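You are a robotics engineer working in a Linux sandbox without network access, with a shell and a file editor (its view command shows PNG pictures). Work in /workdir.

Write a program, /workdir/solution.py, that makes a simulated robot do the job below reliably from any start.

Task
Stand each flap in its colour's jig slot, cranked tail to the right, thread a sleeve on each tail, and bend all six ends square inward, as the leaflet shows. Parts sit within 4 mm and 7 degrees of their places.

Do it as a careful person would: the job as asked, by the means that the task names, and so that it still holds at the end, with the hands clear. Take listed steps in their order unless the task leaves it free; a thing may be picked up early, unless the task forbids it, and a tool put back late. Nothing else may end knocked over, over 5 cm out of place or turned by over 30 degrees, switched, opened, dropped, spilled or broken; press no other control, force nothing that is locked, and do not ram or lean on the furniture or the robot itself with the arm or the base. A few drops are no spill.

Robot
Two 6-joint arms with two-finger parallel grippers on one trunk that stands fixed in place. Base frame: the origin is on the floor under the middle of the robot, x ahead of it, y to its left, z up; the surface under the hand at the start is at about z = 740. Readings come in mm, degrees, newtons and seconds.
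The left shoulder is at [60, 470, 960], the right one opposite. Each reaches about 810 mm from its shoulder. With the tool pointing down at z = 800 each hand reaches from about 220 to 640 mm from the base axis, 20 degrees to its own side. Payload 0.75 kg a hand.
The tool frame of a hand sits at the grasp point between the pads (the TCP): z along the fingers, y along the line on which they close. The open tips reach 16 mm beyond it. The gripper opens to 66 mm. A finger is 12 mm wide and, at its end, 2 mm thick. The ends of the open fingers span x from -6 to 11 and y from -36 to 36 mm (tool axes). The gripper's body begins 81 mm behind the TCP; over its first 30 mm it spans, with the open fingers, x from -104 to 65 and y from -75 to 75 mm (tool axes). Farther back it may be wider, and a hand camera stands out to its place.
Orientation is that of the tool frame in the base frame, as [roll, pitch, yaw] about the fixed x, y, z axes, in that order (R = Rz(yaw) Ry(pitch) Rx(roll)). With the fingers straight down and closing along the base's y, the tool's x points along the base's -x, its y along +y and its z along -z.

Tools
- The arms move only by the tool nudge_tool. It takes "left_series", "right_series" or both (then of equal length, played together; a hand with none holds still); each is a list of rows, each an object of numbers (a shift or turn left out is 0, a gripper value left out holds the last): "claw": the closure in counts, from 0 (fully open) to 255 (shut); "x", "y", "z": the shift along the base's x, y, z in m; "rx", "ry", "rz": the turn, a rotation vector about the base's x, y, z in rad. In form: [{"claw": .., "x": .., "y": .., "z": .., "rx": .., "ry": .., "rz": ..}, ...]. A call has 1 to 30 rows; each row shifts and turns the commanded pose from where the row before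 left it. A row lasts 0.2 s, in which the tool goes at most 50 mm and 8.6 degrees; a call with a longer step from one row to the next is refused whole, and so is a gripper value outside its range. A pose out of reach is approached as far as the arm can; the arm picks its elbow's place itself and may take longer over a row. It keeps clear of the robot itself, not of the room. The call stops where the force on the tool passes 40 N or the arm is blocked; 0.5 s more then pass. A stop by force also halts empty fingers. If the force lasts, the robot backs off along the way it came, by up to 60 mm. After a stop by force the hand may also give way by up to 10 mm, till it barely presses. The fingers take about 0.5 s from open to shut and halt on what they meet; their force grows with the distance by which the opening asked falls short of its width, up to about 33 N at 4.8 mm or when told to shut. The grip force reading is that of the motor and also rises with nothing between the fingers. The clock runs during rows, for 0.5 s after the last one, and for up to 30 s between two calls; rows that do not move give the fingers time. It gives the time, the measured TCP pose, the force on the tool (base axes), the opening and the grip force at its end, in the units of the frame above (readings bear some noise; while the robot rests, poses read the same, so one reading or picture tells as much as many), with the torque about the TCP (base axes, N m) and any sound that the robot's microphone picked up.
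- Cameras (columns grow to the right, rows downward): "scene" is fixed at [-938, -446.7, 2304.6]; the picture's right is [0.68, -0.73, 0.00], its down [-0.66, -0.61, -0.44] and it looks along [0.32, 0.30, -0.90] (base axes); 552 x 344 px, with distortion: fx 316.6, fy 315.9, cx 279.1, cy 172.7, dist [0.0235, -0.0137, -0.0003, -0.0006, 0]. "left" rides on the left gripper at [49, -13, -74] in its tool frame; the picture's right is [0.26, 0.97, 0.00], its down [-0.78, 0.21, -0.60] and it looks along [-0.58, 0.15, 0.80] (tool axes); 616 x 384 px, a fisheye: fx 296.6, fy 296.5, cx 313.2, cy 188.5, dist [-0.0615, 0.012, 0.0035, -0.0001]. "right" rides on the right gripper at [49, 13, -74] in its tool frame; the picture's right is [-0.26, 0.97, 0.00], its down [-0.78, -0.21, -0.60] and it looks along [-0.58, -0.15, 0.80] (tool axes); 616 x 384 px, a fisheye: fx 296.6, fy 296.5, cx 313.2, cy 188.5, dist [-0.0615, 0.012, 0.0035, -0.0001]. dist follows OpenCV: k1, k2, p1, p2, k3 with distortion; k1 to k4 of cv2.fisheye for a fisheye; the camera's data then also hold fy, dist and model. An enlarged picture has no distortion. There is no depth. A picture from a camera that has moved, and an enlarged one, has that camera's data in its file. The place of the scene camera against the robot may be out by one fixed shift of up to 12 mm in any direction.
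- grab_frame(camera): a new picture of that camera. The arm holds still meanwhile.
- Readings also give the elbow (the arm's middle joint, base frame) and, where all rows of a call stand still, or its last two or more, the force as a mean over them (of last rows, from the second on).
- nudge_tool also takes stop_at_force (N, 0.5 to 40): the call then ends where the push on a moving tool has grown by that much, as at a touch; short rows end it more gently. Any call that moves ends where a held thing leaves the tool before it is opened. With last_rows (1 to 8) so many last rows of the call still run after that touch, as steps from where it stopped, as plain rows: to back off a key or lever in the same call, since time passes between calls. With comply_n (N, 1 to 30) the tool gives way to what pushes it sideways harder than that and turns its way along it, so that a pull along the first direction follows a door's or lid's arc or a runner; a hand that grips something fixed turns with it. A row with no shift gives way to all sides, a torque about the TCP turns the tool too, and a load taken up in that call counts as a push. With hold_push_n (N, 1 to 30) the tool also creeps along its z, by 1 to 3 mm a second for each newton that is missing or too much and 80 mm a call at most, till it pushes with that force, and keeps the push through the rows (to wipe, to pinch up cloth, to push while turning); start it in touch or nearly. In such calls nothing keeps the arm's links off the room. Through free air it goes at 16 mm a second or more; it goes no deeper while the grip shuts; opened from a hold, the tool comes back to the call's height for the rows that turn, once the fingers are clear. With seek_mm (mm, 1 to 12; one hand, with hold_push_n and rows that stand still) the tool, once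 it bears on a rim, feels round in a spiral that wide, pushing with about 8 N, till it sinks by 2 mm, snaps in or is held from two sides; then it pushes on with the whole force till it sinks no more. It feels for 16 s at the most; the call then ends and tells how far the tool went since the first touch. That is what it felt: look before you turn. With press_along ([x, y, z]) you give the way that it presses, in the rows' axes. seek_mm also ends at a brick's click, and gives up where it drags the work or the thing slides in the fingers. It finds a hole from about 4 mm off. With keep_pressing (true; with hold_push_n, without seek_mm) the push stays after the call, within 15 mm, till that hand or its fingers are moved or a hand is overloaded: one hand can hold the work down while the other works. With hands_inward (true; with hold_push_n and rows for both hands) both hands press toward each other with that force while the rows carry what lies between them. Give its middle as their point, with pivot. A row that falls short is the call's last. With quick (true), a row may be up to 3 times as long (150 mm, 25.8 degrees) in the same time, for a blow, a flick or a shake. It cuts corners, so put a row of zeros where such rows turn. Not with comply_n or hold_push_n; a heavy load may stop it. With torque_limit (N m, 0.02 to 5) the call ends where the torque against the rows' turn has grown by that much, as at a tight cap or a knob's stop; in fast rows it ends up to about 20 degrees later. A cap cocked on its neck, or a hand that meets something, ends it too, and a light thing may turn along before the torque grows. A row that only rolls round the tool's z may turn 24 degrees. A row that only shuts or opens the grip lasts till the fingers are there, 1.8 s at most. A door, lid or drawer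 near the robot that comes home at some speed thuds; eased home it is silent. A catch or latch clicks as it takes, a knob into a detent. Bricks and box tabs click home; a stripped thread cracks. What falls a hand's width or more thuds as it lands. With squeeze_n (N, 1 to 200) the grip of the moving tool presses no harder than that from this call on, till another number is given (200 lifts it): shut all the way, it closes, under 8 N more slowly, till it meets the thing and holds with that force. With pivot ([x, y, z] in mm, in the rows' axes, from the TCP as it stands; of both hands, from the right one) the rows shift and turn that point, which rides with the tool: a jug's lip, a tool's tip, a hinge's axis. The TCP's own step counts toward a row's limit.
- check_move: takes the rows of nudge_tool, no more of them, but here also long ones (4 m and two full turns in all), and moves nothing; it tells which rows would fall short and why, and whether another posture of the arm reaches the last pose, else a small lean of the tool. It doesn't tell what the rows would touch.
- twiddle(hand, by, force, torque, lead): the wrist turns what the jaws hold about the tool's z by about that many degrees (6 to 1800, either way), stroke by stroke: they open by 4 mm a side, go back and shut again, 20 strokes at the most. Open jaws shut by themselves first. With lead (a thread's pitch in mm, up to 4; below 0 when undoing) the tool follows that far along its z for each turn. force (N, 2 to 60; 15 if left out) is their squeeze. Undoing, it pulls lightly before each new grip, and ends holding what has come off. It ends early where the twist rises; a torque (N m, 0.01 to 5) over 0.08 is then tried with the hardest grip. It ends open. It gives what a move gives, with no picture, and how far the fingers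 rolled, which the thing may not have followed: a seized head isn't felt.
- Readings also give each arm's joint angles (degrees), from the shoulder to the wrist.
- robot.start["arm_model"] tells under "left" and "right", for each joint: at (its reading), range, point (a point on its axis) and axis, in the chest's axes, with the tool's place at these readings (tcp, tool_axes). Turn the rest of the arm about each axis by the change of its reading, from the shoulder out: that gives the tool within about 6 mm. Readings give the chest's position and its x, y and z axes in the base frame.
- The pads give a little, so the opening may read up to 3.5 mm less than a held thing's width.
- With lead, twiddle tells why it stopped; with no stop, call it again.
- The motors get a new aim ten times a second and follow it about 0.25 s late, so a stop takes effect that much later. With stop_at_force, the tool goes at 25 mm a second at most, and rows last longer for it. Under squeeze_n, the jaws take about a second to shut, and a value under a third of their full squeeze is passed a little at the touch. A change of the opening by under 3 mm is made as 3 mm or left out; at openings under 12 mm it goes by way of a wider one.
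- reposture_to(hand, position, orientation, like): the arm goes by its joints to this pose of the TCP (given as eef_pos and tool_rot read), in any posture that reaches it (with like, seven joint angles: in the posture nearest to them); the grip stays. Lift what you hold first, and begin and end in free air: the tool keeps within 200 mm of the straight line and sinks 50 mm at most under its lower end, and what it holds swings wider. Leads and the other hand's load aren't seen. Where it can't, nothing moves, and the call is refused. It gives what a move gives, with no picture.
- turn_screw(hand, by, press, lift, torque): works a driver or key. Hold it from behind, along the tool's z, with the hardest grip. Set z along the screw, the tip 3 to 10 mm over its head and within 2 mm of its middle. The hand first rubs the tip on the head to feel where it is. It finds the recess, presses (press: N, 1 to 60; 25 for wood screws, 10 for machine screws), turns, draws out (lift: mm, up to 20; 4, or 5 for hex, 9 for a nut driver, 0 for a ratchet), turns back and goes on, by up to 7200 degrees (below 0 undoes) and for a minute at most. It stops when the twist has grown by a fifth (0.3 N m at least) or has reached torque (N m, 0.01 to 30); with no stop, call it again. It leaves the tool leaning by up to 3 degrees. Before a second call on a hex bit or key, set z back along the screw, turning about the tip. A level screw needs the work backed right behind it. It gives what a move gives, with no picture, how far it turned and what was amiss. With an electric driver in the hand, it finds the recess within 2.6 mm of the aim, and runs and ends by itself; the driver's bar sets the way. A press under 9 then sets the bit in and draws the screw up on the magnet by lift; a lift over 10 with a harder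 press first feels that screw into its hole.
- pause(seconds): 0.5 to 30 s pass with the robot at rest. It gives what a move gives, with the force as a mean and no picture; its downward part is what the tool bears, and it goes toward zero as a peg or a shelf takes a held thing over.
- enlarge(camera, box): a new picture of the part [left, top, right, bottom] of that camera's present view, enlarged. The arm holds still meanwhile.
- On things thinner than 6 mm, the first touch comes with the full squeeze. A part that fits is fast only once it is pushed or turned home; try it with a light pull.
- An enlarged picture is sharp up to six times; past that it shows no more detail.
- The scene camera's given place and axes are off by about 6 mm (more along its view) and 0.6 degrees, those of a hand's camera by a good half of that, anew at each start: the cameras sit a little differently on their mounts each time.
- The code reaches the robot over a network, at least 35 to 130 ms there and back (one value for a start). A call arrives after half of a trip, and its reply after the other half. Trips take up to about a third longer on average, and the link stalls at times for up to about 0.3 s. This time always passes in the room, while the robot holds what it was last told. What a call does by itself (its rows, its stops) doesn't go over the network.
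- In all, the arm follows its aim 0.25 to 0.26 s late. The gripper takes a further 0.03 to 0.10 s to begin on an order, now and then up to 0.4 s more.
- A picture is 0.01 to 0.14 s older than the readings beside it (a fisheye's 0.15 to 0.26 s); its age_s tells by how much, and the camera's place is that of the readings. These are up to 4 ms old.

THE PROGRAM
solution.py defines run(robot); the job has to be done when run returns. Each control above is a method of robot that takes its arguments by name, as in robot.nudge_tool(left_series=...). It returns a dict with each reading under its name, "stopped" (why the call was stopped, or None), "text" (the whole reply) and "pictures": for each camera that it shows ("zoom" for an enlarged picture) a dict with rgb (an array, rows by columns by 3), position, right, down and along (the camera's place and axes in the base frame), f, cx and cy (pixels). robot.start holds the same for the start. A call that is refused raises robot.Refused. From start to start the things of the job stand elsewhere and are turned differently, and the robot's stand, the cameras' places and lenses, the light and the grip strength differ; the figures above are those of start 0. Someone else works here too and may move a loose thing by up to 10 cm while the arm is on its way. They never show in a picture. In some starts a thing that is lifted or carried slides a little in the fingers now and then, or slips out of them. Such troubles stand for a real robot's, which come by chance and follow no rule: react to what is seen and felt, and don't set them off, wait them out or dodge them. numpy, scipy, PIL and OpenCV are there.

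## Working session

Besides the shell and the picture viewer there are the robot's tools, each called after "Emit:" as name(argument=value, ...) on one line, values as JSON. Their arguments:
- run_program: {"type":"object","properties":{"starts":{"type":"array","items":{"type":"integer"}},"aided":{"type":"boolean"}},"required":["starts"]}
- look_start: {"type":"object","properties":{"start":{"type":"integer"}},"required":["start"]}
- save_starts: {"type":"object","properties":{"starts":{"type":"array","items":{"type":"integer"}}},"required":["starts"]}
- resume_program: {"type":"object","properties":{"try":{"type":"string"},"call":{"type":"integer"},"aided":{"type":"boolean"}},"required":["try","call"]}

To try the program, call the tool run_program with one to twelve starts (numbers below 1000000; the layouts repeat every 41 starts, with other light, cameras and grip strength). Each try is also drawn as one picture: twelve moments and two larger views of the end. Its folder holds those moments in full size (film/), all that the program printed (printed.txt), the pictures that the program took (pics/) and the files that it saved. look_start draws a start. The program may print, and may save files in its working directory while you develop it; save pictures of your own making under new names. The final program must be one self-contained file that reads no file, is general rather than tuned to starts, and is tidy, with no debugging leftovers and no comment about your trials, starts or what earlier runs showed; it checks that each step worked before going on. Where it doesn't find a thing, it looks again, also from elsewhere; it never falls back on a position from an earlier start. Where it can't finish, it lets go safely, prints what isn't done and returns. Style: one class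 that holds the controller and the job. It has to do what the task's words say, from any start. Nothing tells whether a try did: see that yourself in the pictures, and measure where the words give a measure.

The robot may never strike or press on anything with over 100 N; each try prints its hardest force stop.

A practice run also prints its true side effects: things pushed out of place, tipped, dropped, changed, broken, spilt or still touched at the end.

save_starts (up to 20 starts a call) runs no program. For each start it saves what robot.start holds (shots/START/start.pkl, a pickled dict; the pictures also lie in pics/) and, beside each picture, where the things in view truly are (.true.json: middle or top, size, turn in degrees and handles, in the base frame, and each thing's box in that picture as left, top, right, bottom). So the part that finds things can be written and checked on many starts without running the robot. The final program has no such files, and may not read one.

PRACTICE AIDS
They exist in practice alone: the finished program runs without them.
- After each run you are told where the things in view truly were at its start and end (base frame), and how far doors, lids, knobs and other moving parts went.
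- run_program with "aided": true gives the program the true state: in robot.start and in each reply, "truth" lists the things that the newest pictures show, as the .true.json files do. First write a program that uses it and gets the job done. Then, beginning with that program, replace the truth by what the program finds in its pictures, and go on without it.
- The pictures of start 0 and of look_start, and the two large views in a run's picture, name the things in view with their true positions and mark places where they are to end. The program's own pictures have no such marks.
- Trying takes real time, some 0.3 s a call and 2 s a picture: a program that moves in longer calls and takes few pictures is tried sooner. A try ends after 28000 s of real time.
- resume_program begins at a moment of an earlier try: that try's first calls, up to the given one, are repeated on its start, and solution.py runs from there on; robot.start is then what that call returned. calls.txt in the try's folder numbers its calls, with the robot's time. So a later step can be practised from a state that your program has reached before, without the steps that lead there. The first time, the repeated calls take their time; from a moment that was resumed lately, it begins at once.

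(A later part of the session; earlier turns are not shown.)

```bash
cd /workdir && wc -l job.py && sed -n 1,420p job.py
```

```text
1260 job.py
"""Stand three flaps in their jig, thread a sleeve on each tail and bend the six ends inward.

Lengths are in mm. The work frame has its origin in the middle of the jig plate's top, x away
from the robot and z up. A hand's frame has the tool's axes and its origin between the fingertips.
A flap's frame has its origin in the middle of its foot, x toward the tail and z up.
"""
from contextlib import suppress
from types import SimpleNamespace

import cv2
import numpy as np
from numpy.linalg import inv, norm
from scipy.linalg import block_diag
from scipy.optimize import linear_sum_assignment
from scipy.spatial.transform import Rotation

DEG = np.pi / 180


# ---------------------------------------------------------------- poses

def frame(p=(0, 0, 0), R=np.eye(3)):
    T = np.eye(4)
    T[:3, :3], T[:3, 3] = R, p
    return T


def shift(x=0, y=0, z=0):
    return frame((x, y, z))


def turn(axes, degrees):
    return frame(R=Rotation.from_euler(axes, degrees, degrees=True).as_matrix())


def screw(x):
    """The pose for a shift x[:3] and a rotation vector x[3:6]."""
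    return frame(x[:3], cv2.Rodrigues(np.array(x[3:6], float))[0])


def unscrew(T):
    return np.r_[T[:3, 3], Rotation.from_matrix(T[:3, :3]).as_rotvec()]


def carry(T, P):
    return np.asarray(P, float) @ T[:3, :3].T + T[:3, 3]


def unit(v):
    return v / np.maximum(norm(v, axis=-1, keepdims=True), 1e-9)


def pointing(place, heading, tilt):
    """A hand at a place that points along a heading, tilted up from straight down, camera below."""
    return frame(place) @ turn('z', heading) @ turn('y', 180 - tilt)


def spread(*sigmas):
    return np.diag(np.hstack(sigmas) ** 2)


def about(point, cov):
    """The covariance of a pose whose turns in cov are about a point other than its origin."""
    jacobian = np.eye(len(cov))
    jacobian[:3, 3:6] = np.cross(np.eye(3), point)
    return jacobian @ cov @ jacobian.T


def slopes(function, x, steps):
    """The Jacobian of a function by finite steps, one column for each row of steps."""
    base = function(x)
    return np.array([(function(x + 1e-3 * step) - base) * 1e3 for step in steps]).T


# ---------------------------------------------------------------- outlines
# An outline has a row for each sample of an edge or a wire: place (0:3), direction (3:6), the
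# normals of the faces that meet there (6:12; zero if it shows all round) and the wire's radius (12).

def line(a, b, faces=((0, 0, 0), (0, 0, 0)), radius=0.0, step=3.0):
    a, b = np.array(a, float), np.array(b, float)
    n = max(1, round(norm(b - a) / step))
    rest = np.r_[unit(b - a), faces[0], faces[1], radius]
    return np.c_[a + np.outer((np.arange(n) + 0.5) / n, b - a), np.tile(rest, (n, 1))]


def box(low, high, step=3.0):
    """The outline of a box that stands on something, or of a label if it is flat."""
    (x0, y0, z0), (x1, y1, z1) = low, high
    corners = [(x0, y0), (x1, y0), (x1, y1), (x0, y1)]
    sides = [(0, -1, 0), (1, 0, 0), (0, 1, 0), (-1, 0, 0)]
    rows = []
    for i, side in enumerate(sides):
        a, b = corners[i], corners[(i + 1) % 4]
        rows.append(line((*a, z1), (*b, z1), ((0, 0, 1), side), step=step))
        if z1 > z0:
            rows.append(line((*a, z0), (*b, z0), (side, side), step=step))
            rows.append(line((*a, z0), (*a, z1), (side, sides[i - 1]), step=step))
    return np.vstack(rows)


def wire(points, radius, step=2.0):
    """A wire through points (x, z) of a flap's plane."""
    return np.vstack([line((a[0], 0, a[1]), (b[0], 0, b[1]), radius=radius, step=step)
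                      for a, b in zip(points, points[1:])])


def ring(radius, height, faces, sides=12, per_side=3):
    """A regular polygon round the z axis; each face's normal is given by its outward and upward parts."""
    x, y = radius * np.cos(np.pi / sides), radius * np.sin(np.pi / sides)
    side = line((x, -y, height), (x, y, height), [(out, 0, up) for out, up in faces], step=2 * y / per_side)
    return np.vstack([placed(turn('z', 360 * k / sides), side) for k in range(sides)])


def placed(T, outline):
    turned = outline[:, 3:12].reshape(-1, 3) @ T[:3, :3].T
    return np.c_[carry(T, outline[:, :3]), turned.reshape(-1, 9), outline[:, 12]]


def in_sight(eye, outline, solids):
    """Which samples face the eye and lie behind none of the solids, each a pose and a box in it."""
    to_eye = unit(eye - outline[:, :3])
    facing = np.maximum((to_eye * outline[:, 6:9]).sum(1), (to_eye * outline[:, 9:12]).sum(1))
    seen = (facing > 0.08) | ~outline[:, 6:12].any(1)
    for pose, low, high in solids:
        origin = carry(inv(pose), eye)
        ray = carry(inv(pose), outline[:, :3]) - origin + 1e-9
        a, b = (np.add(low, 0.4) - origin) / ray, (np.subtract(high, 0.4) - origin) / ray
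        near, far = np.minimum(a, b).max(1), np.maximum(a, b).min(1)
        seen &= (near > far) | (near > 1) | (far < 0)
    return seen


def finger_corners(width, side, back):
    """A finger's cross-section at some way back from its tip: inner and outer far, inner and outer near."""
    inner, outer = width / 2 - 0.2 + 0.099 * back, width / 2 + 1.52 + 0.459 * back
    return np.array([(x, side * y, -back) for x in (-4.92 - 0.358 * back, 4.92 + 0.189 * back) for y in (inner, outer)])


def finger_outline(width):
    rows = []
    for side in (1, -1):
        tip, root = finger_corners(width, side, 0), finger_corners(width, side, 36)
        rows += [line(tip[0], root[0], step=1.5), line(tip[3], root[3], step=1.5),
                 line(tip[0], tip[2], step=0.7), line(tip[2], tip[3], step=0.8)]
    return np.vstack(rows)


# ---------------------------------------------------------------- fitting outlines to enlarged pictures

def pixels(pic, P):
    """Where points, given in the camera's axes, lie in the picture."""
    return P[..., :2] / np.maximum(P[..., 2:3], 1.0) * pic.f + pic.centre


def drawn(pic, outline):
    """Pixels, normals and half widths of an outline given in the camera's axes."""
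    uv = pixels(pic, outline[:, :3])
    normal = unit(pixels(pic, outline[:, :3] + 0.1 * outline[:, 3:6]) - uv)[:, ::-1] * (1, -1)
    across = unit(np.cross(outline[:, :3], outline[:, 3:6])) * outline[:, 12:]
    return uv, normal, np.abs(((pixels(pic, outline[:, :3] + across) - uv) * normal).sum(1))


def sample(image, uv, border=cv2.BORDER_REPLICATE):
    grid = np.asarray(uv, np.float32).reshape(len(uv), -1, 2)
    out = cv2.remap(image, grid[..., 0], grid[..., 1], cv2.INTER_LINEAR, borderMode=border)
    return out.reshape(uv.shape[:-1] + image.shape[2:])


def unmasked(pic, uv):
    return sample(pic.free, uv, cv2.BORDER_CONSTANT) > 0.5


def tones(rgb):
    """Log brightness and two colour contrasts, so that light and shade matter little."""
    r, g, b = cv2.split(np.log(cv2.GaussianBlur(rgb.astype(np.float32), (0, 0), 0.8) + 25))
    return np.dstack([(r + g + b) / 3, 1.2 * (r - b), 2 * g - r - b])


def responses(pic, uv, normal, half, offsets):
    """How much the picture looks like each sample's edge or wire at each offset along its normal."""
    along = normal[:, ::-1] * (1, -1)

    def contrast(at):
        middle = uv[:, None] + at[..., None] * normal[:, None]
        change = sum(side * sample(pic.tones, middle + (k * along + side * normal)[:, None])
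                     for k in (-2, 0, 2) for side in (1, -1))
        return norm(change, axis=-1) / 3

    half = np.where(half > 0, np.maximum(half, 1.2), 0)[:, None]
    first = contrast(offsets - half)
    return np.sqrt(first * contrast(offsets + half)) if half.any() else first


def match(pic, outline, reach):
    """The nearest good match across each sample: its pixel, the normal and a weight."""
    uv, normal, half = drawn(pic, outline)
    step = max(0.5, reach / 16)
    offsets = np.arange(-16, 17) * step
    r = responses(pic, uv, normal, half, offsets)
    peak = np.pad((r[:, 1:-1] >= r[:, :-2]) & (r[:, 1:-1] > r[:, 2:]), ((0, 0), (1, 1)))
    merit = peak * r / (r + 0.25) * np.exp(-0.5 * (offsets / (0.6 * reach)) ** 2)
    i, k = np.arange(len(uv)), np.clip(merit.argmax(1), 1, len(offsets) - 2)
    a, b, c = r[i, k - 1], r[i, k], r[i, k + 1]
    found = uv + (offsets[k] + step * np.clip(0.5 * (a - c) / np.minimum(a - 2 * b + c, -1e-6), -0.5, 0.5))[:, None] * normal
    return found, normal, (merit[i, k] > 0) * unmasked(pic, uv) * unmasked(pic, found) * b ** 2 / (b ** 2 + 0.08 ** 2)


def on_edges(pic, outline):
    """How many samples of an outline, given in the camera's axes, lie on edges."""
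    found, normal, weight = match(pic, outline, 3)
    return weight[np.abs(((pixels(pic, outline[:, :3]) - found) * normal).sum(1)) < 1.5].sum()


def peaks(score, count, size):
    """The indices of the highest local maxima of a 2-D array."""
    tops = np.argwhere(score >= cv2.dilate(score, np.ones((size, size))))
    return tops[np.argsort(-score[tuple(tops.T)])[:count]]


def best_shifts(pic, outline, reach, count):
    """The shifts of a whole outline in the picture that lay it best on edges."""
    uv, normal, half = drawn(pic, outline[::max(1, len(outline) // 300)])
    offsets = np.arange(-int(1.5 * reach), int(1.5 * reach) + 1.0)
    r = responses(pic, uv, normal, half, offsets)
    r = cv2.GaussianBlur(r / (r + 0.15), (0, 0), sigmaX=2.0, sigmaY=0.01)
    grid = np.stack(np.meshgrid(*[np.arange(-reach, reach + 1, 2.0)] * 2), -1)
    index = np.clip(np.rint(grid @ normal.T - offsets[0]).astype(int), 0, len(offsets) - 1)
    score = r[np.arange(len(uv)), index].mean(-1) * (1 - 0.15 * (norm(grid, axis=-1) / reach) ** 2)
    return [grid[i, j] for i, j in peaks(score, count, 5)]


def fit(pic, model, cov, tries=3, draws=0):
    """Fit an outline, given in the camera's axes by model(x), to a picture; x is 0 within cov beforehand.

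    It begins at 0 and at so many tries of a shift in the picture; while the fit is poor, also from so many draws of x.
    The result has x, its covariance, the share of the unmasked samples that lie on edges and their count.
    """
    root, zero = np.linalg.cholesky(cov), np.zeros(len(cov))
    eye = np.eye(len(cov))
    first = model(zero)
    best = SimpleNamespace(x=zero, cov=cov, share=0.0, count=0, merit=-np.inf, outline=first)
    keep = (first[:, 2] > 15) & (np.abs(pixels(pic, first[:, :3]) / len(pic.rgb) - 0.5).max(1) < 0.65)
    shown = unmasked(pic, pixels(pic, first[:, :3]))[keep]
    if shown.sum() < 8:
        return best

    def spots(y):
        return pixels(pic, model(root @ y)[keep, :3])

    def step(y, found, normal, weight, reach):
        def misses(y):
            return ((spots(y) - found) * normal).sum(1)
        miss, jacobian, change = misses(y), slopes(misses, y, eye), zero
        for part in (2, 3, 4, 5):
            w = weight / (1 + ((miss + jacobian @ change) / max(reach / part, 0.6)) ** 2) ** 2 / max(reach / 3, 1.5) ** 2
            information = jacobian.T @ (jacobian * w[:, None]) + eye
            change = -np.linalg.solve(information, jacobian.T @ (w * miss) + y)
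        return y + change, information, np.abs(miss + jacobian @ change)

    def refined(y, reaches):
        for reach in reaches:
            found, normal, weight = match(pic, model(root @ y)[keep], reach)
            y, information, miss = step(y, found, normal, weight, reach)
        count = unmasked(pic, spots(y)).sum()
        share = (weight * (miss < 1.5)).sum() / max(count, 0.7 * shown.sum())
        return SimpleNamespace(x=root @ y, cov=root @ inv(information) @ root.T, share=share, count=count,
                               merit=share - 0.003 * y @ y, outline=model(root @ y)[keep])

    motion = slopes(lambda y: spots(y)[shown].ravel(), zero, eye)
    doubt = 3 * np.sqrt(2 * np.mean((motion ** 2).sum(1)))
    coarse, fine = [r for r in (20, 14, 10) if r < doubt / 2], [7, 5, 3, 3]
    best = refined(zero, fine)
    for start in [zero, *np.random.default_rng(0).normal(size=(draws, len(cov)))] if tries else []:
        for offset in best_shifts(pic, model(root @ start)[keep][shown], np.clip(doubt, 6, 110), tries):
            y = start + np.linalg.solve(motion.T @ motion + eye * shown.sum(), motion.T @ np.tile(offset, shown.sum()))
            best = best_of([best, refined(y, coarse + fine)])
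        if best.share > 0.8 or best.share > 0.6 and doubt < 30:
            break
    return best


def best_of(fits):
    return max(fits, key=lambda found: found.merit)


def likely_poses(pic, camera, outline, poses, xs, ys, slack, count):
    """The poses, shifted over a grid, at which an outline lies best on a picture's edges, give or take slack pixels."""
    dx, dy = (cv2.Sobel(pic.tones, cv2.CV_32F, *order) / 4 for order in ((1, 0), (0, 1)))
    across = np.array([norm(np.cos(a) * dx + np.sin(a) * dy, axis=-1) for a in np.arange(12) * np.pi / 12], np.float32)
    edges = np.maximum(across - 1.5 * np.roll(across, 6, 0), 0)
    edges = [cv2.GaussianBlur(cv2.dilate(e / (e + 0.2), np.ones((2 * slack + 1,) * 2)), (0, 0), slack) for e in edges]
    edges = np.array([e - cv2.GaussianBlur(e, (0, 0), 12) for e in edges]) * pic.free
    score = np.zeros((len(poses), len(xs), len(ys)), np.float32)
    for k, pose in enumerate(poses):
        seen = placed(inv(camera) @ pose, outline(pose))
        for i, x in enumerate(xs):
            P = seen[:, :3] + x * camera[0, :3] + ys[:, None, None] * camera[1, :3]
            uv = pixels(pic, P)
            along = pixels(pic, P + 0.1 * seen[:, 3:6]) - uv
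            way = np.rint(np.arctan2(along[..., 1], along[..., 0]) * 12 / np.pi + 6).astype(int) % 12
            u, v = np.clip(np.rint(uv), 0, len(pic.rgb) - 1).astype(int).transpose(2, 0, 1)
            score[k, i] = edges[way, v, u].mean(1)
    return [shift(xs[i], ys[j]) @ poses[score[:, i, j].argmax()] for i, j in peaks(score.max(0), count, 7)]


# ---------------------------------------------------------------- the things of the job

SLOTS = [shift(0, y, 4) @ turn('z', -90) for y in (130, 0, -130)]
RACKS = [shift(-30, y, -12) for y in (260, 325, 390)]
SLOT_DEPTH = 30
SOLIDS = ([(shift(), (-44.7, -194.6, -12), (44.7, 194.6, 0)), (shift(-30, -330), (-17.7, -90, -12), (17.7, 90, -2))]
          + [(slot, (-52, -12, -4), (52, 12, SLOT_DEPTH)) for slot in SLOTS]
          + [(rack, (-50, -8.8, 0), (50, 8.8, 22)) for rack in RACKS])
LABEL = (-30, -38, -4), (30, -17, -4)
FURNITURE = np.vstack([placed(pose, box(low, high)) for pose, low, high in SOLIDS]
                      + [placed(slot, box(*LABEL)) for slot in SLOTS]
                      + [box((-190, -440, -12), (130, 440, -12), step=12)])

WIRE, PITCH = 0.95, 6.35
MESH = (-42, -2, 0), (42, 2, 78)
FRAME = np.vstack([wire([(-40, 106), (-40, 16), (-15, 1), (20, 1), (40, 12), (40, 75.7), (34.7, 83.5), (50, 92.5), (50, 124)], WIRE),
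                   wire([(-38, 76.5), (38, 76.5)], 0.6, step=PITCH / 2)])
END_LENGTH = 32.4
END = np.vstack([wire([(0, 0), (0, END_LENGTH - 1)], WIRE), ring(WIRE, END_LENGTH, ((0, 1), (1, 0)), 10, 1)])
TAIL, LEG = 0, 1
PIVOTS = [shift(50, 0, 124), shift(-40, 0, 106)]
INWARD = [-1, 1]
SLEEVE_SEAT = shift(50, 0, 98.7) @ turn('y', 9)

STRIP = np.array([-30, -330, -2])
SLEEVE_HALF, SLEEVE_RADIUS, CHAMFER = 7.58, 4.75, 0.77
SLEEVE_END = np.vstack([ring(SLEEVE_RADIUS, SLEEVE_HALF - CHAMFER, ((1, 0), (0.7, 0.7))),
                        ring(4.07, SLEEVE_HALF, ((0, 1), (0, 1))),
                        ring(2.52, SLEEVE_HALF, ((0, 1), (0, 1)), per_side=2),
                        ring(2.15, SLEEVE_HALF - 0.39, ((-0.5, 0.85), (-0.5, 0.85)), per_side=2)])
SLEEVE = np.vstack([SLEEVE_END, placed(turn('x', 180), SLEEVE_END)])


def end_pose(end, bend):
    """The frame of a flap's end, bent inward by an angle in radians."""
    return PIVOTS[end] @ screw((0, 0, 0, 0, INWARD[end] * bend, 0))


def flap_outline(bends):
    return np.vstack([FRAME] + [placed(end_pose(end, bends[end]), END) for end in (TAIL, LEG)])


def flap_void(bends):
    """Where the mesh and the ends would go on if the flap were higher than thought."""
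    beyond = wire([(0, END_LENGTH + 1), (0, END_LENGTH + PITCH)], WIRE, step=1)
    return np.vstack([wire([(-36, 76.5 + PITCH), (28, 76.5 + PITCH)], 0.6, step=PITCH / 2)]
                     + [placed(end_pose(end, bends[end]), beyond) for end in (TAIL, LEG)])


def upright(pose):
    """A standing flap's pose without its sideways lean."""
    return pose @ shift(z=10) @ screw((0, 0, 0, -np.arcsin(pose[2, 1]), 0, 0)) @ shift(z=-10)


def pinched(held):
    """A flap's pose in a hand once the fingers have pulled its plane into their own."""
    held = screw(np.r_[0, 0, 0, np.cross(held[:3, 1], (0, np.sign(held[1, 1]), 0))]) @ held
    return shift(y=-held[1, 3]) @ held


def swung(point, step, most):
    """Turns of a flap in its own plane about a point, the smaller ones first."""
    angles = sorted(np.arange(-most, most + 1, step), key=abs)[1:]
    return [frame(point) @ turn('y', angle) @ inv(frame(point)) for angle in angles]


def sleeve_outline(eye):
    """A sleeve's outline as seen from an eye in its own frame, which has its origin in its middle."""
    angles = (np.arange(12) + 0.5) * np.pi / 6
    corners = SLEEVE_RADIUS * np.c_[np.cos(angles), np.sin(angles), 0 * angles]
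    bearing = np.cross(corners, eye)[:, 2] / ((eye - corners)[:, :2] @ eye[:2] + 1e-6)
    length = np.array([0, 0, SLEEVE_HALF - CHAMFER])
    sides = [line(corners[k] - length, corners[k] + length, step=1) for k in (bearing.argmin(), bearing.argmax())]
    return np.vstack(sides + [SLEEVE[in_sight(eye, SLEEVE, ())]])


def fit_flap(pic, flap, solids, cov, bend_cov, guesses):
    """The best fit of a flap near its last pose, with its true pose and bends, or None.

    Where the flap is not plainly there, the guesses for how it has moved are tried too.
    """
    def fitted(pose, tries):
        shown = in_sight(pic.camera[:3, 3], placed(pose, flap_outline(flap.bends)), solids)
        found = fit(pic, lambda x: placed(inv(pic.camera) @ pose @ screw(x), flap_outline(flap.bends + x[6:])[shown]),
                    block_diag(cov, bend_cov), tries)
        found.pose, found.bends, found.cov = pose @ screw(found.x), flap.bends + found.x[6:], found.cov[:6, :6]
        moved = unscrew(inv(flap.pose) @ found.pose)
        strays = on_edges(pic, placed(inv(pic.camera) @ found.pose, flap_void(found.bends))) / max(found.count, 60)
        found.good = found.share > 0.5 and found.count >= 25
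        found.merit = found.good + found.share - strays - min(0.003 * moved @ inv(cov) @ moved, 0.06)
        return found

    fits = []
    for guess in (shift(), *guesses):
        fits.append(fitted(flap.pose @ guess, 3))
        if fits[-1].good and fits[-1].share > 0.7:
            break
    if cov[2, 2] > 1:
        fits += [fitted(best_of(fits).pose @ shift(z=z), 0) for z in (-PITCH, PITCH)]
    return best_of(fits) if best_of(fits).good else None


def fit_sleeve(pic, pose, cov):
    """The best fit of a sleeve near a pose, whichever way its flats are turned, with its true pose."""
    fits = []
    for roll in (0, 10, 20):
        rolled = turn('z', roll)
        outline = placed(rolled, sleeve_outline(carry(inv(pose @ rolled), pic.camera[:3, 3])))
        fits.append(fit(pic, lambda x: placed(inv(pic.camera) @ pose @ screw(x), outline), cov, tries=2))
    found = best_of(fits)
    found.pose, found.good = pose @ screw(found.x), found.share > 0.45 and found.count > 40
    return found


def colour(pic, points):
```

```bash
cd /workdir && sed -n 420,860p job.py
```

```text
def colour(pic, points):
    return np.median(sample(pic.tones, pixels(pic, carry(inv(pic.camera), points))[:, None])[:, 0], axis=0)


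# ---------------------------------------------------------------- the robot

JOINTS = [0, 1, 3, 4, 5, 6]
TIP = shift(4, 0, 15.7)
MASSES = np.array([0, 0.8, 0.35, 0.35, 0.1, 0.75])
SAG = np.array([0, 0.165, 0.17, 0.45, 0.25, 0]) * DEG
FRICTION = np.array([0.27, 0.12, 0.24, 0.18, 0.17, 0.28]) * DEG
LOAD_FRICTION = np.array([0, 0.095, 0.07, 0, 0, 0]) * DEG
LOCAL_ERROR = spread([0.7] * 3, [0.25 * DEG] * 3)
ARM_ERROR = spread([1 * DEG] * 3, [2.2 * DEG] * 3, [0.3 * DEG] * 3, [1 * DEG] * 3, [1] * 3, [0.35 * DEG] * 3, np.diag(LOCAL_ERROR) ** 0.5)

LEFT_GRIP, RIGHT_GRIP = pointing((-8, 0, 58), 0, 48), pointing((25, 0, 48), 180, 47)
PLIERS = [turn('z', yaw) @ pointing((0, 5.5, 20), 90, 90 - tilt) for tilt in (0, 12) for yaw in (0, -7, 7, -14, 14)]
TIPPED = shift(2.8) @ turn('y', -5)
STAND_OFF = shift(z=-55)
OVERBEND = [5 * DEG, 4 * DEG]
OVERHEAD = 205
PARKED = {'left': pointing((330, 330, 1050), 0, 10), 'right': pointing((330, -330, 1050), 0, 10)}
WRIST_DOWN, WRIST_UP = np.radians([30, 10, 100, 0, 70, 0]), np.radians([30, 0, 120, 0, -60, 0])
HANDOVER = shift(400, 0, 950) @ turn('z', -90)

IN_RACK = spread(1.7, 1, 1, 2 * DEG, 1 * DEG, 1 * DEG)
IN_SLOT = spread(2, 1, 2, 2 * DEG, 1.5 * DEG, 1 * DEG)
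LEANING = about((0, 0, 10), spread(1, 0.5, 0.3, 2 * DEG, 0.3 * DEG, 0.5 * DEG))
ON_CRANK = spread(1, 1, 2, 5 * DEG, 5 * DEG, 0.1 * DEG)
DRIFT = spread([0.5] * 3, [0.3 * DEG] * 3)


class Trouble(Exception):
    """A step did not work."""


def need(condition, trouble):
    if not condition:
        raise Trouble(trouble)


class FlapJob:
    """Drives the two arms by what their cameras see.

    The readings miss the true hands by degrees, so a Kalman filter keeps the work frame's pose and, for
    each arm, joint offsets, give under gravity, a fixed error of the hand and an error that holds only
    near the present posture. Every picture of the jig, racks or strip corrects it.
    """

    def __init__(self, robot):
        self.robot, self.reading = robot, robot.start
        self.left, self.right = self.new_arm('left', 6), self.new_arm('right', 30)
        self.work, self.state, self.cov = shift(), np.zeros(54), np.zeros((54, 54))
        self.flaps = [SimpleNamespace(rack=rack @ turn('x', -3), pose=rack @ turn('x', -3), bends=np.zeros(2), slot=None, offered=False, askew=False)
                      for rack in RACKS]

    # ------------------------------------------------------------ kinematics

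    def new_arm(self, name, first):
        start, model = self.robot.start, self.robot.start['arm_model'][name]
        chest, lens = np.array(start['chest position']), start['pictures'][name]
        axes = Rotation.from_matrix(np.c_[lens['right'], lens['down'], lens['along']]).as_matrix()
        limits = np.radians(model['range'])[JOINTS]
        limits[2, 0] = 28 * DEG
        return SimpleNamespace(
            name=name, errors=slice(first, first + 24), local=slice(first + 18, first + 24), lens=lens,
            at=np.radians(model['at'])[JOINTS], limits=limits,
            points=np.array(model['point'])[JOINTS] + chest, axes=unit(np.array(model['axis'])[JOINTS]),
            home=frame(model['tcp'] + chest, Rotation.from_matrix(np.transpose(model['tool_axes'])).as_matrix()),
            mount=inv(self.read_pose(name) @ TIP) @ frame(lens['position'], axes),
            command=None, held=None, looked=np.zeros(6), bias=np.zeros((2, 6)))

    def read_pose(self, name):
        return frame(self.reading[name + '_eef_pos']) @ turn('xyz', self.reading[name + '_tool_rot'])

    def width(self, arm):
        return self.reading[arm.name + '_gripper_width']

    @staticmethod
    def chain(arm, q):
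        """The TCP's pose and the joints' axes and points by the maker's model, in the base frame."""
        T, axes, points = np.eye(4), np.empty((6, 3)), np.empty((6, 3))
        for i, (axis, point) in enumerate(zip(arm.axes, arm.points)):
            axes[i], points[i] = T[:3, :3] @ axis, carry(T, point)
            R = cv2.Rodrigues(axis * (q[i] - arm.at[i]))[0]
            T = T @ frame(point - R @ point, R)
        return T @ arm.home, axes, points

    def loads(self, arm, q):
        """The torques of the arm's own weight on its joints, in N m."""
        tcp, axes, points = self.chain(arm, q)
        centres = np.vstack([(points[:5] + points[1:]) / 2, points[5] + tcp[:3, :3] @ (-10, 0, -10)])
        weights = np.triu(np.tile(MASSES * 9.81e-3, (6, 1)))
        moments = weights @ centres - weights.sum(1)[:, None] * points
        return axes[:, 1] * moments[:, 0] - axes[:, 0] * moments[:, 1]

    def solve(self, arm, forward, goal, q):
        """The joint angles near q at which forward(q) is the goal in the base frame, or None."""
        for _ in range(60):
            now, (_, axes, points) = forward(q), self.chain(arm, q)
            error = np.r_[goal[:3, 3] - now[:3, 3], 200 * unscrew(goal @ inv(now))[3:]]
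            if norm(error) < 0.01:
                return q
            jacobian = np.vstack([np.cross(axes, now[:3, 3] - points).T, 200 * axes.T])
            change = np.linalg.solve(jacobian.T @ jacobian + np.eye(6), jacobian.T @ error)
            q = q + change * min(1, 0.3 / np.abs(change).max())
        return None

    def joints(self, arm):
        """The joint angles as read, refined by the finer reading of the pose."""
        q = np.radians(self.reading[arm.name + '_joint angles'])[JOINTS]
        tcp, axes, points = self.chain(arm, q)
        read = self.read_pose(arm.name)
        jacobian = np.vstack([np.cross(axes, tcp[:3, 3] - points).T, 100 * axes.T])
        error = np.r_[read[:3, 3] - tcp[:3, 3], 100 * unscrew(read @ inv(tcp))[3:]]
        return q + np.linalg.solve(jacobian.T @ jacobian + 50 ** 2 * np.eye(6), jacobian.T @ error)

    def work_frame(self, state=None):
        return self.work @ screw((self.state if state is None else state)[:6])

    def hand(self, arm, q=None, state=None):
        """Where the hand truly is in the work frame."""
        q, state = self.joints(arm) if q is None else q, self.state if state is None else state
        offset, give, fixed, local = state[arm.errors].reshape(4, 6)
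        tcp = self.chain(arm, q + offset + give * self.loads(arm, q))[0]
        return inv(self.work_frame(state)) @ tcp @ TIP @ screw(fixed + local)

    def joints_for(self, arm, goal, q=None):
        """The readings at which the hand is at a goal in the work frame, or None if it is out of reach."""
        work = self.work_frame()
        q = self.solve(arm, lambda q: work @ self.hand(arm, q), work @ goal, self.joints(arm) if q is None else q)
        return q if q is not None and self.slack(arm, q) > 1.5 * DEG else None

    @staticmethod
    def slack(arm, q):
        """How far a posture is from the nearest joint limit and from a stretched wrist."""
        return min((q - arm.limits[:, 0]).min(), (arm.limits[:, 1] - q).min(), abs(q[4]) - 8 * DEG)

    # ------------------------------------------------------------ moving

    def call(self, tool, **arguments):
        try:
            reply = getattr(self.robot, tool)(**arguments)
        except self.robot.Refused as refusal:
            raise Trouble(f'the robot refused a move: {refusal}')
        if 't' in reply:
            self.reading = reply
        return reply

    def reposture(self, arm, q):
        """Go by the joints to a posture in free air; this also makes the commanded pose known."""
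        aim = q - SAG * self.loads(arm, q)
        tcp = self.chain(arm, aim)[0]
        angles = Rotation.from_matrix(tcp[:3, :3]).as_euler('xyz', degrees=True)
        arm.command = None
        reply = self.call('reposture_to', hand=arm.name, position=tcp[:3, 3].tolist(), orientation=angles.tolist(),
                          like=np.insert(aim / DEG, 2, 0).tolist())
        if reply['stopped']:
            raise Trouble(f'the {arm.name} arm was stopped: {reply["stopped"]}')
        arm.command = aim

    def play(self, arm, aims):
        """Send the motors through a list of aims, a row for each."""
        rows, last = [], self.chain(arm, arm.command)[0]
        for aim in aims:
            tcp = self.chain(arm, aim)[0]
            step, rotation = tcp[:3, 3] - last[:3, 3], unscrew(tcp @ inv(last))[3:]
            parts = int(max(norm(step) / 48, norm(rotation) / (8.4 * DEG))) + 1
            rows += [dict(zip(('x', 'y', 'z', 'rx', 'ry', 'rz'), (np.r_[step / 1000, rotation] / parts).tolist()))] * parts
            last = tcp
        arm.command = None
        for i in range(0, len(rows), 30):
            reply = self.call('nudge_tool', **{arm.name + '_series': rows[i:i + 30]})
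            if reply['stopped']:
                raise Trouble(f'the {arm.name} arm was stopped: {reply["stopped"]}')
        arm.command = aims[-1]

    def follow(self, arm, path):
        """Move through joint readings, leading each joint by its sag and friction, and rest unstrained."""
        if arm.command is None:
            self.reposture(arm, self.joints(arm))
        aims, last, way = [], self.joints(arm), np.zeros(6)
        for q in path:
            moves = np.abs(q - last) > 0.1 * DEG
            way, last = np.where(moves, np.sign(q - last), way), np.where(moves, q, last)
            loads = self.loads(arm, q)
            rest = q - SAG * loads - arm.bias.mean(0)
            aims.append(rest + way * (FRICTION + LOAD_FRICTION * np.abs(loads) + (arm.bias[0] - arm.bias[1]) / 2))
        self.play(arm, aims + [aims[-1], aims[-1], rest])
        self.landed(arm, path[-1], way)

    def landed(self, arm, q, way):
        """Check where a move has ended, and learn from its miss."""
        miss = self.joints(arm) - q
        if np.abs(miss).max() > 4 * DEG:
            arm.command = None
            raise Trouble(f'the {arm.name} arm did not get where it was sent')
        arm.bias += 0.25 * np.clip(miss, -0.4 * DEG, 0.4 * DEG) * np.array([way < 0, way > 0])

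    def plan(self, arm, goals, pace, q):
        """The readings along straight lines from q through goals, at most pace mm apart; None if out of reach."""
        path, now = [], self.hand(arm, q)
        for goal in goals:
            step, rotation = goal[:3, 3] - now[:3, 3], unscrew(goal @ inv(now))[3:]
            count = int(max(norm(step), 270 * norm(rotation)) * 1.3 / pace) + 1
            for t in np.arange(1, count + 1) / count:
                t -= 0.3 * np.sin(2 * np.pi * t) / (2 * np.pi)
                q = self.joints_for(arm, frame(now[:3, 3] + t * step, cv2.Rodrigues(t * rotation)[0] @ now[:3, :3]), q)
                if q is None:
                    return None
                path.append(q)
            now = goal
        return path

    def move(self, arm, *goals, pace=30):
        """Move the hand in straight lines through goals in the work frame."""
        path = self.plan(arm, goals, pace, self.joints(arm))
        need(path, f'a place is out of reach of the {arm.name} arm')
        self.follow(arm, path)

    def settle(self, arm, goal, pace):
        """Move to a goal, and once more if friction has held the hand back."""
        self.move(arm, goal, pace=pace)
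        if norm(self.hand(arm)[:3, 3] - goal[:3, 3]) > 2.5:
            self.move(arm, goal, pace=pace)

    def travel(self, arm, *choices):
        """Go to the first of some poses that is well in reach, by way of a height at which the hand clears the flaps."""
        for margin in (8 * DEG, 0):
            for goal in choices:
                ways = [shift(z=OVERHEAD - pose[2, 3]) @ pose for pose in (self.hand(arm), goal) if pose[2, 3] < OVERHEAD - 5]
                path = self.plan(arm, ways + [goal], 42, self.joints(arm))
                if path and self.slack(arm, path[-1]) > margin:
                    return self.follow(arm, path)
        raise Trouble(f'a place is out of reach of the {arm.name} arm')

    def flip_wrist(self, arm, goal, posture):
        """Rise, and go to a goal with the wrist bent the other way."""
        hand = self.hand(arm)
        if hand[2, 3] < 265:
            self.move(arm, shift(z=270 - hand[2, 3]) @ hand)
        q = self.joints_for(arm, goal, posture)
        need(q is not None, f'a place is out of reach of the {arm.name} arm')
        self.reposture(arm, q)

    def park(self, arm):
        if self.joints(arm)[4] < 0:
            self.flip_wrist(arm, self.from_base(PARKED[arm.name]), WRIST_DOWN)
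        else:
            self.travel(arm, self.from_base(PARKED[arm.name]))

    def swing(self, arm, point, target):
        """The readings at which a point of the hand is on a target if only the shoulder and the wrist move."""
        def spot(q):
            return carry(self.hand(arm, q), point)
        q, steps = self.joints(arm), np.eye(6)[[1, 3, 4]]
        for _ in range(3):
            q = q + np.linalg.solve(slopes(spot, q, steps), target - spot(q)) @ steps
        return q

    def take_aim(self, arm, point, target, within):
        """Set the wrist so that the shoulder alone will swing a point of the hand down onto a target."""
        for _ in range(10):
            now, q = self.joints(arm), self.swing(arm, point, target)
            now[1], q[1] = q[1], now[1]
            if norm((carry(self.hand(arm, now), point) - target)[:2]) < within:
                return
            self.follow(arm, [q])

    def dip(self, arm, point, height):
        """Lower a point of the hand to a height by the shoulder alone, so that the other joints keep their aim."""
        def level(q):
            return carry(self.hand(arm, q), point)[2:]
        q, step = self.joints(arm), np.eye(6)[1]
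        change = (height - level(q)[0]) / slopes(level, q, [step])[0, 0] * step
        self.follow(arm, [q + part * change for part in (0.35, 0.7, 1)])

    def grip(self, arm, width):
        self.call('nudge_tool', **{arm.name + '_series': [{'claw': int(round(255 * (1 - width / 66)))}] * 3})
        if width > 0:
            arm.held = None
        return self.width(arm)

    def holds(self, arm):
        return arm.held is not None and self.width(arm) > 0.25

    # ------------------------------------------------------------ seeing

    def camera(self, arm):
        return self.hand(arm) @ arm.mount

    def picture(self, arm, ray, half):
        """An enlarged square picture round a ray in the camera's axes, with the gripper masked."""
        lens, angle = arm.lens, np.arctan2(norm(ray[:2]), ray[2])
        bent = angle * np.polyval([*lens['dist'][::-1], 1], angle ** 2) * unit(ray[:2])
        middle = np.array([lens['cx'], lens['cy']]) + lens['f'] * bent
        u, v = np.clip(np.rint(middle), half, np.array(lens['rgb'].shape[1::-1]) - half).astype(int).tolist()
        zoom = self.call('enlarge', camera=arm.name, box=[u - half, v - half, u + half, v + half])['pictures']['zoom']
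        pic = SimpleNamespace(rgb=zoom['rgb'], tones=tones(zoom['rgb']), camera=self.camera(arm),
                              f=zoom['f'], centre=np.array([zoom['cx'], zoom['cy']]))
        free = np.pad(np.ones(np.subtract(pic.rgb.shape[:2], 8), np.float32), 4)
        for side in (1, -1):
            corners = np.vstack([finger_corners(self.width(arm), side, back) for back in (0, 72)])
            hull = cv2.convexHull(np.rint(pixels(pic, carry(inv(arm.mount), corners))).astype(np.int32))
            cv2.fillConvexPoly(free, hull, 0)
            cv2.polylines(free, [hull], True, 0, 8)
        v, u = np.indices(free.shape) - pic.centre[::-1, None, None]
        body = np.array([0.14, 0, 1]) @ arm.mount[:3, :3]
        pic.free = free * (body[0] * u + body[1] * v + body[2] * pic.f > 0)
        return pic

    def picture_of(self, arm, point, half):
        return self.picture(arm, carry(inv(self.camera(arm)), point), half)

    def span(self, arm, point, radius):
        """Half the size in pixels of a picture that shows everything within a radius of a point."""
        return int(np.clip(arm.lens['f'] * radius / norm(self.camera(arm)[:3, 3] - point), 45, 190))

    def calibrate_mount(self, arm):
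        """Find the camera's place on the hand from the outline of the fingers."""
        cov = spread([3] * 3, [0.3 * DEG] * 3)
        for width, half in ((66, 170), (30, 100)):
            self.grip(arm, width)
            pic = self.picture(arm, carry(inv(arm.mount), (-3, 0, -5)), half)
            pic.free[4:-4, 4:-4] = 1
            outline = finger_outline(self.width(arm))
            found = fit(pic, lambda x: placed(inv(arm.mount @ screw(x)), outline), cov)
            if found.share < 0.45:
                raise Trouble(f'the {arm.name} fingers cannot be made out')
            arm.mount, cov = arm.mount @ screw(found.x), found.cov + spread([0.2] * 3, [0.02 * DEG] * 3)
        self.grip(arm, 66)

    def solids(self, but=None):
        return SOLIDS + [(flap.pose, *MESH) for flap in self.flaps if flap is not but]

    def fit_furniture(self, arm, pic, draws=0, doubt=0.0):
        """Fit the fixed things to a picture; the result has the filter's state as it would be after that.

        With doubt, that part of what the filter has learnt about the arm is taken back first.
        """
        q, state, cov = self.joints(arm), self.state.copy(), self.cov.copy()
        memory = 0.95 * np.exp(-norm(q - arm.looked) / (25 * DEG))
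        state[arm.local] *= memory
        cov[arm.local] *= memory
        cov[:, arm.local] *= memory
        cov[arm.local, arm.local] += (1 - memory ** 2) * LOCAL_ERROR
        cov[arm.errors, arm.errors] += doubt * ARM_ERROR
        camera = self.hand(arm, q, state) @ arm.mount
        jacobian = slopes(lambda s: unscrew(inv(camera) @ self.hand(arm, q, s) @ arm.mount), state, np.eye(len(state)))
        expected = jacobian @ cov @ jacobian.T
        outline = FURNITURE[in_sight(camera[:3, 3], FURNITURE, self.solids())]
        found = fit(pic, lambda x: placed(inv(camera @ screw(x)), outline), expected, draws=draws)
        gain = cov @ jacobian.T @ inv(expected)
        state += gain @ found.x
        for _ in range(2):
            state += gain @ unscrew(inv(self.hand(arm, q, state) @ arm.mount) @ camera @ screw(found.x))
        found.state, found.state_cov = state, cov - gain @ (expected - found.cov) @ gain.T
        return found

    def orient(self, arm, point, half=120):
        """Look toward a point and correct the filter by the fixed things in view; tell if they were seen."""
        pic = self.picture_of(arm, point, half)
        for doubt, share, count in ((0, 0.58, 60), (0.3, 0.7, 150)):
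            found = self.fit_furniture(arm, pic, 30, doubt)
            if found.share > share and found.count >= count:
                self.state, self.cov, arm.looked = found.state, found.state_cov, self.joints(arm)
                return True
        return False

    def see_flap(self, arm, flap, point, half, cov, bend=0.5, guesses=()):
        """Look round a point of a flap and correct its pose and bends; give the fit, or None if it isn't seen."""
        pic = self.picture_of(arm, carry(flap.pose, point), half)
        found = fit_flap(pic, flap, self.solids(but=flap), cov, spread(np.ones(2) * bend * DEG), guesses)
        if found:
            flap.pose, flap.bends, found.pic = found.pose, found.bends, pic
        return found

    def see_sleeve(self, arm, pose, cov, half):
        """The true pose of a sleeve that is near a pose, or None if it isn't seen."""
        found = fit_sleeve(self.picture_of(arm, pose[:3, 3], half), pose, cov)
        return found.pose if found.good else None

    def viewpoint(self, arm, point, heading, tilt, distance):
        """The hand's pose from which its camera sees a point clear of the fingers."""
        pose = pointing(point, heading, tilt)
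        return pose @ frame(-arm.mount[:3, 3] - distance * unit(np.array([-0.27, 0, 1])))

    def find_jig(self):
        arm = self.right
        self.cov[:6, :6] = spread(30, 30, 3, 0.1 * DEG, 0.1 * DEG, 4 * DEG)
        self.cov[self.left.errors, self.left.errors] = self.cov[arm.errors, arm.errors] = ARM_ERROR
        for place in ((390, -250, 1090), (440, -160, 1100), (350, -350, 1100), (400, -60, 1100)):
            self.work = shift()
            self.move(arm, pointing(place, 0, 12))
            pic, tried = self.picture(arm, np.array([0, 0, 1.0]), 190), []
            outline = FURNITURE[in_sight(np.array([-200, 0, 400]), FURNITURE, SOLIDS)][::4]
            poses = [shift(z=770) @ turn('z', yaw) for yaw in range(-24, 25, 4)]
            for self.work in likely_poses(pic, self.camera(arm), lambda pose: outline, poses,
                                          np.arange(320, 700, 6.0), np.arange(-520, 160, 6.0), 2, 4):
                tried.append((self.fit_furniture(arm, pic), self.work))
            self.work = max(tried, key=lambda pair: pair[0].merit)[1]
            found = self.fit_furniture(arm, pic, 30)
            if found.share > 0.68 and found.count > 300:
                self.state, self.cov, arm.looked = found.state, found.state_cov, self.joints(arm)
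                return
        raise Trouble('the jig is not to be seen')

    def from_base(self, pose):
        return inv(self.work_frame()) @ pose

    def outward(self, arm, point):
        """The heading in the work frame from an arm's shoulder to a point."""
        way = point - carry(inv(self.work_frame()), arm.points[1])
        return np.arctan2(way[1], way[0]) / DEG

    def tour(self, arm, views):
        """Calibrate an arm by looking at the fixed things from several sides."""
        good = 0
        for point, heading, tilt, distance in views:
            goal = self.viewpoint(arm, point, heading, tilt, distance)
            if self.joints_for(arm, goal) is not None:
                self.move(arm, goal)
                good += self.orient(arm, point, 150)
        if good < 2:
            raise Trouble(f'the {arm.name} camera cannot make out the jig and racks')

    def label_colours(self):
        arm, point = self.right, np.array([-28, 0, 0])
        self.move(arm, self.viewpoint(arm, point, 0, 15, 380))
        self.orient(arm, point, 150)
        pic = self.picture_of(arm, point, 150)
        return np.array([colour(pic, carry(slot, line((-20, -28, -4), (20, -28, -4))[:, :3])) for slot in SLOTS])

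    def flap_colour(self, flap):
        arm = self.left
        for heading in (None, -45, -15):
            if heading is not None:
                self.travel(arm, self.viewpoint(arm, carry(flap.pose, (0, 0, 70)), heading, 35, 320))
                self.orient(arm, flap.pose[:3, 3], 130)
            found = self.see_flap(arm, flap, (0, 0, 80), 85, IN_RACK)
            if found:
```

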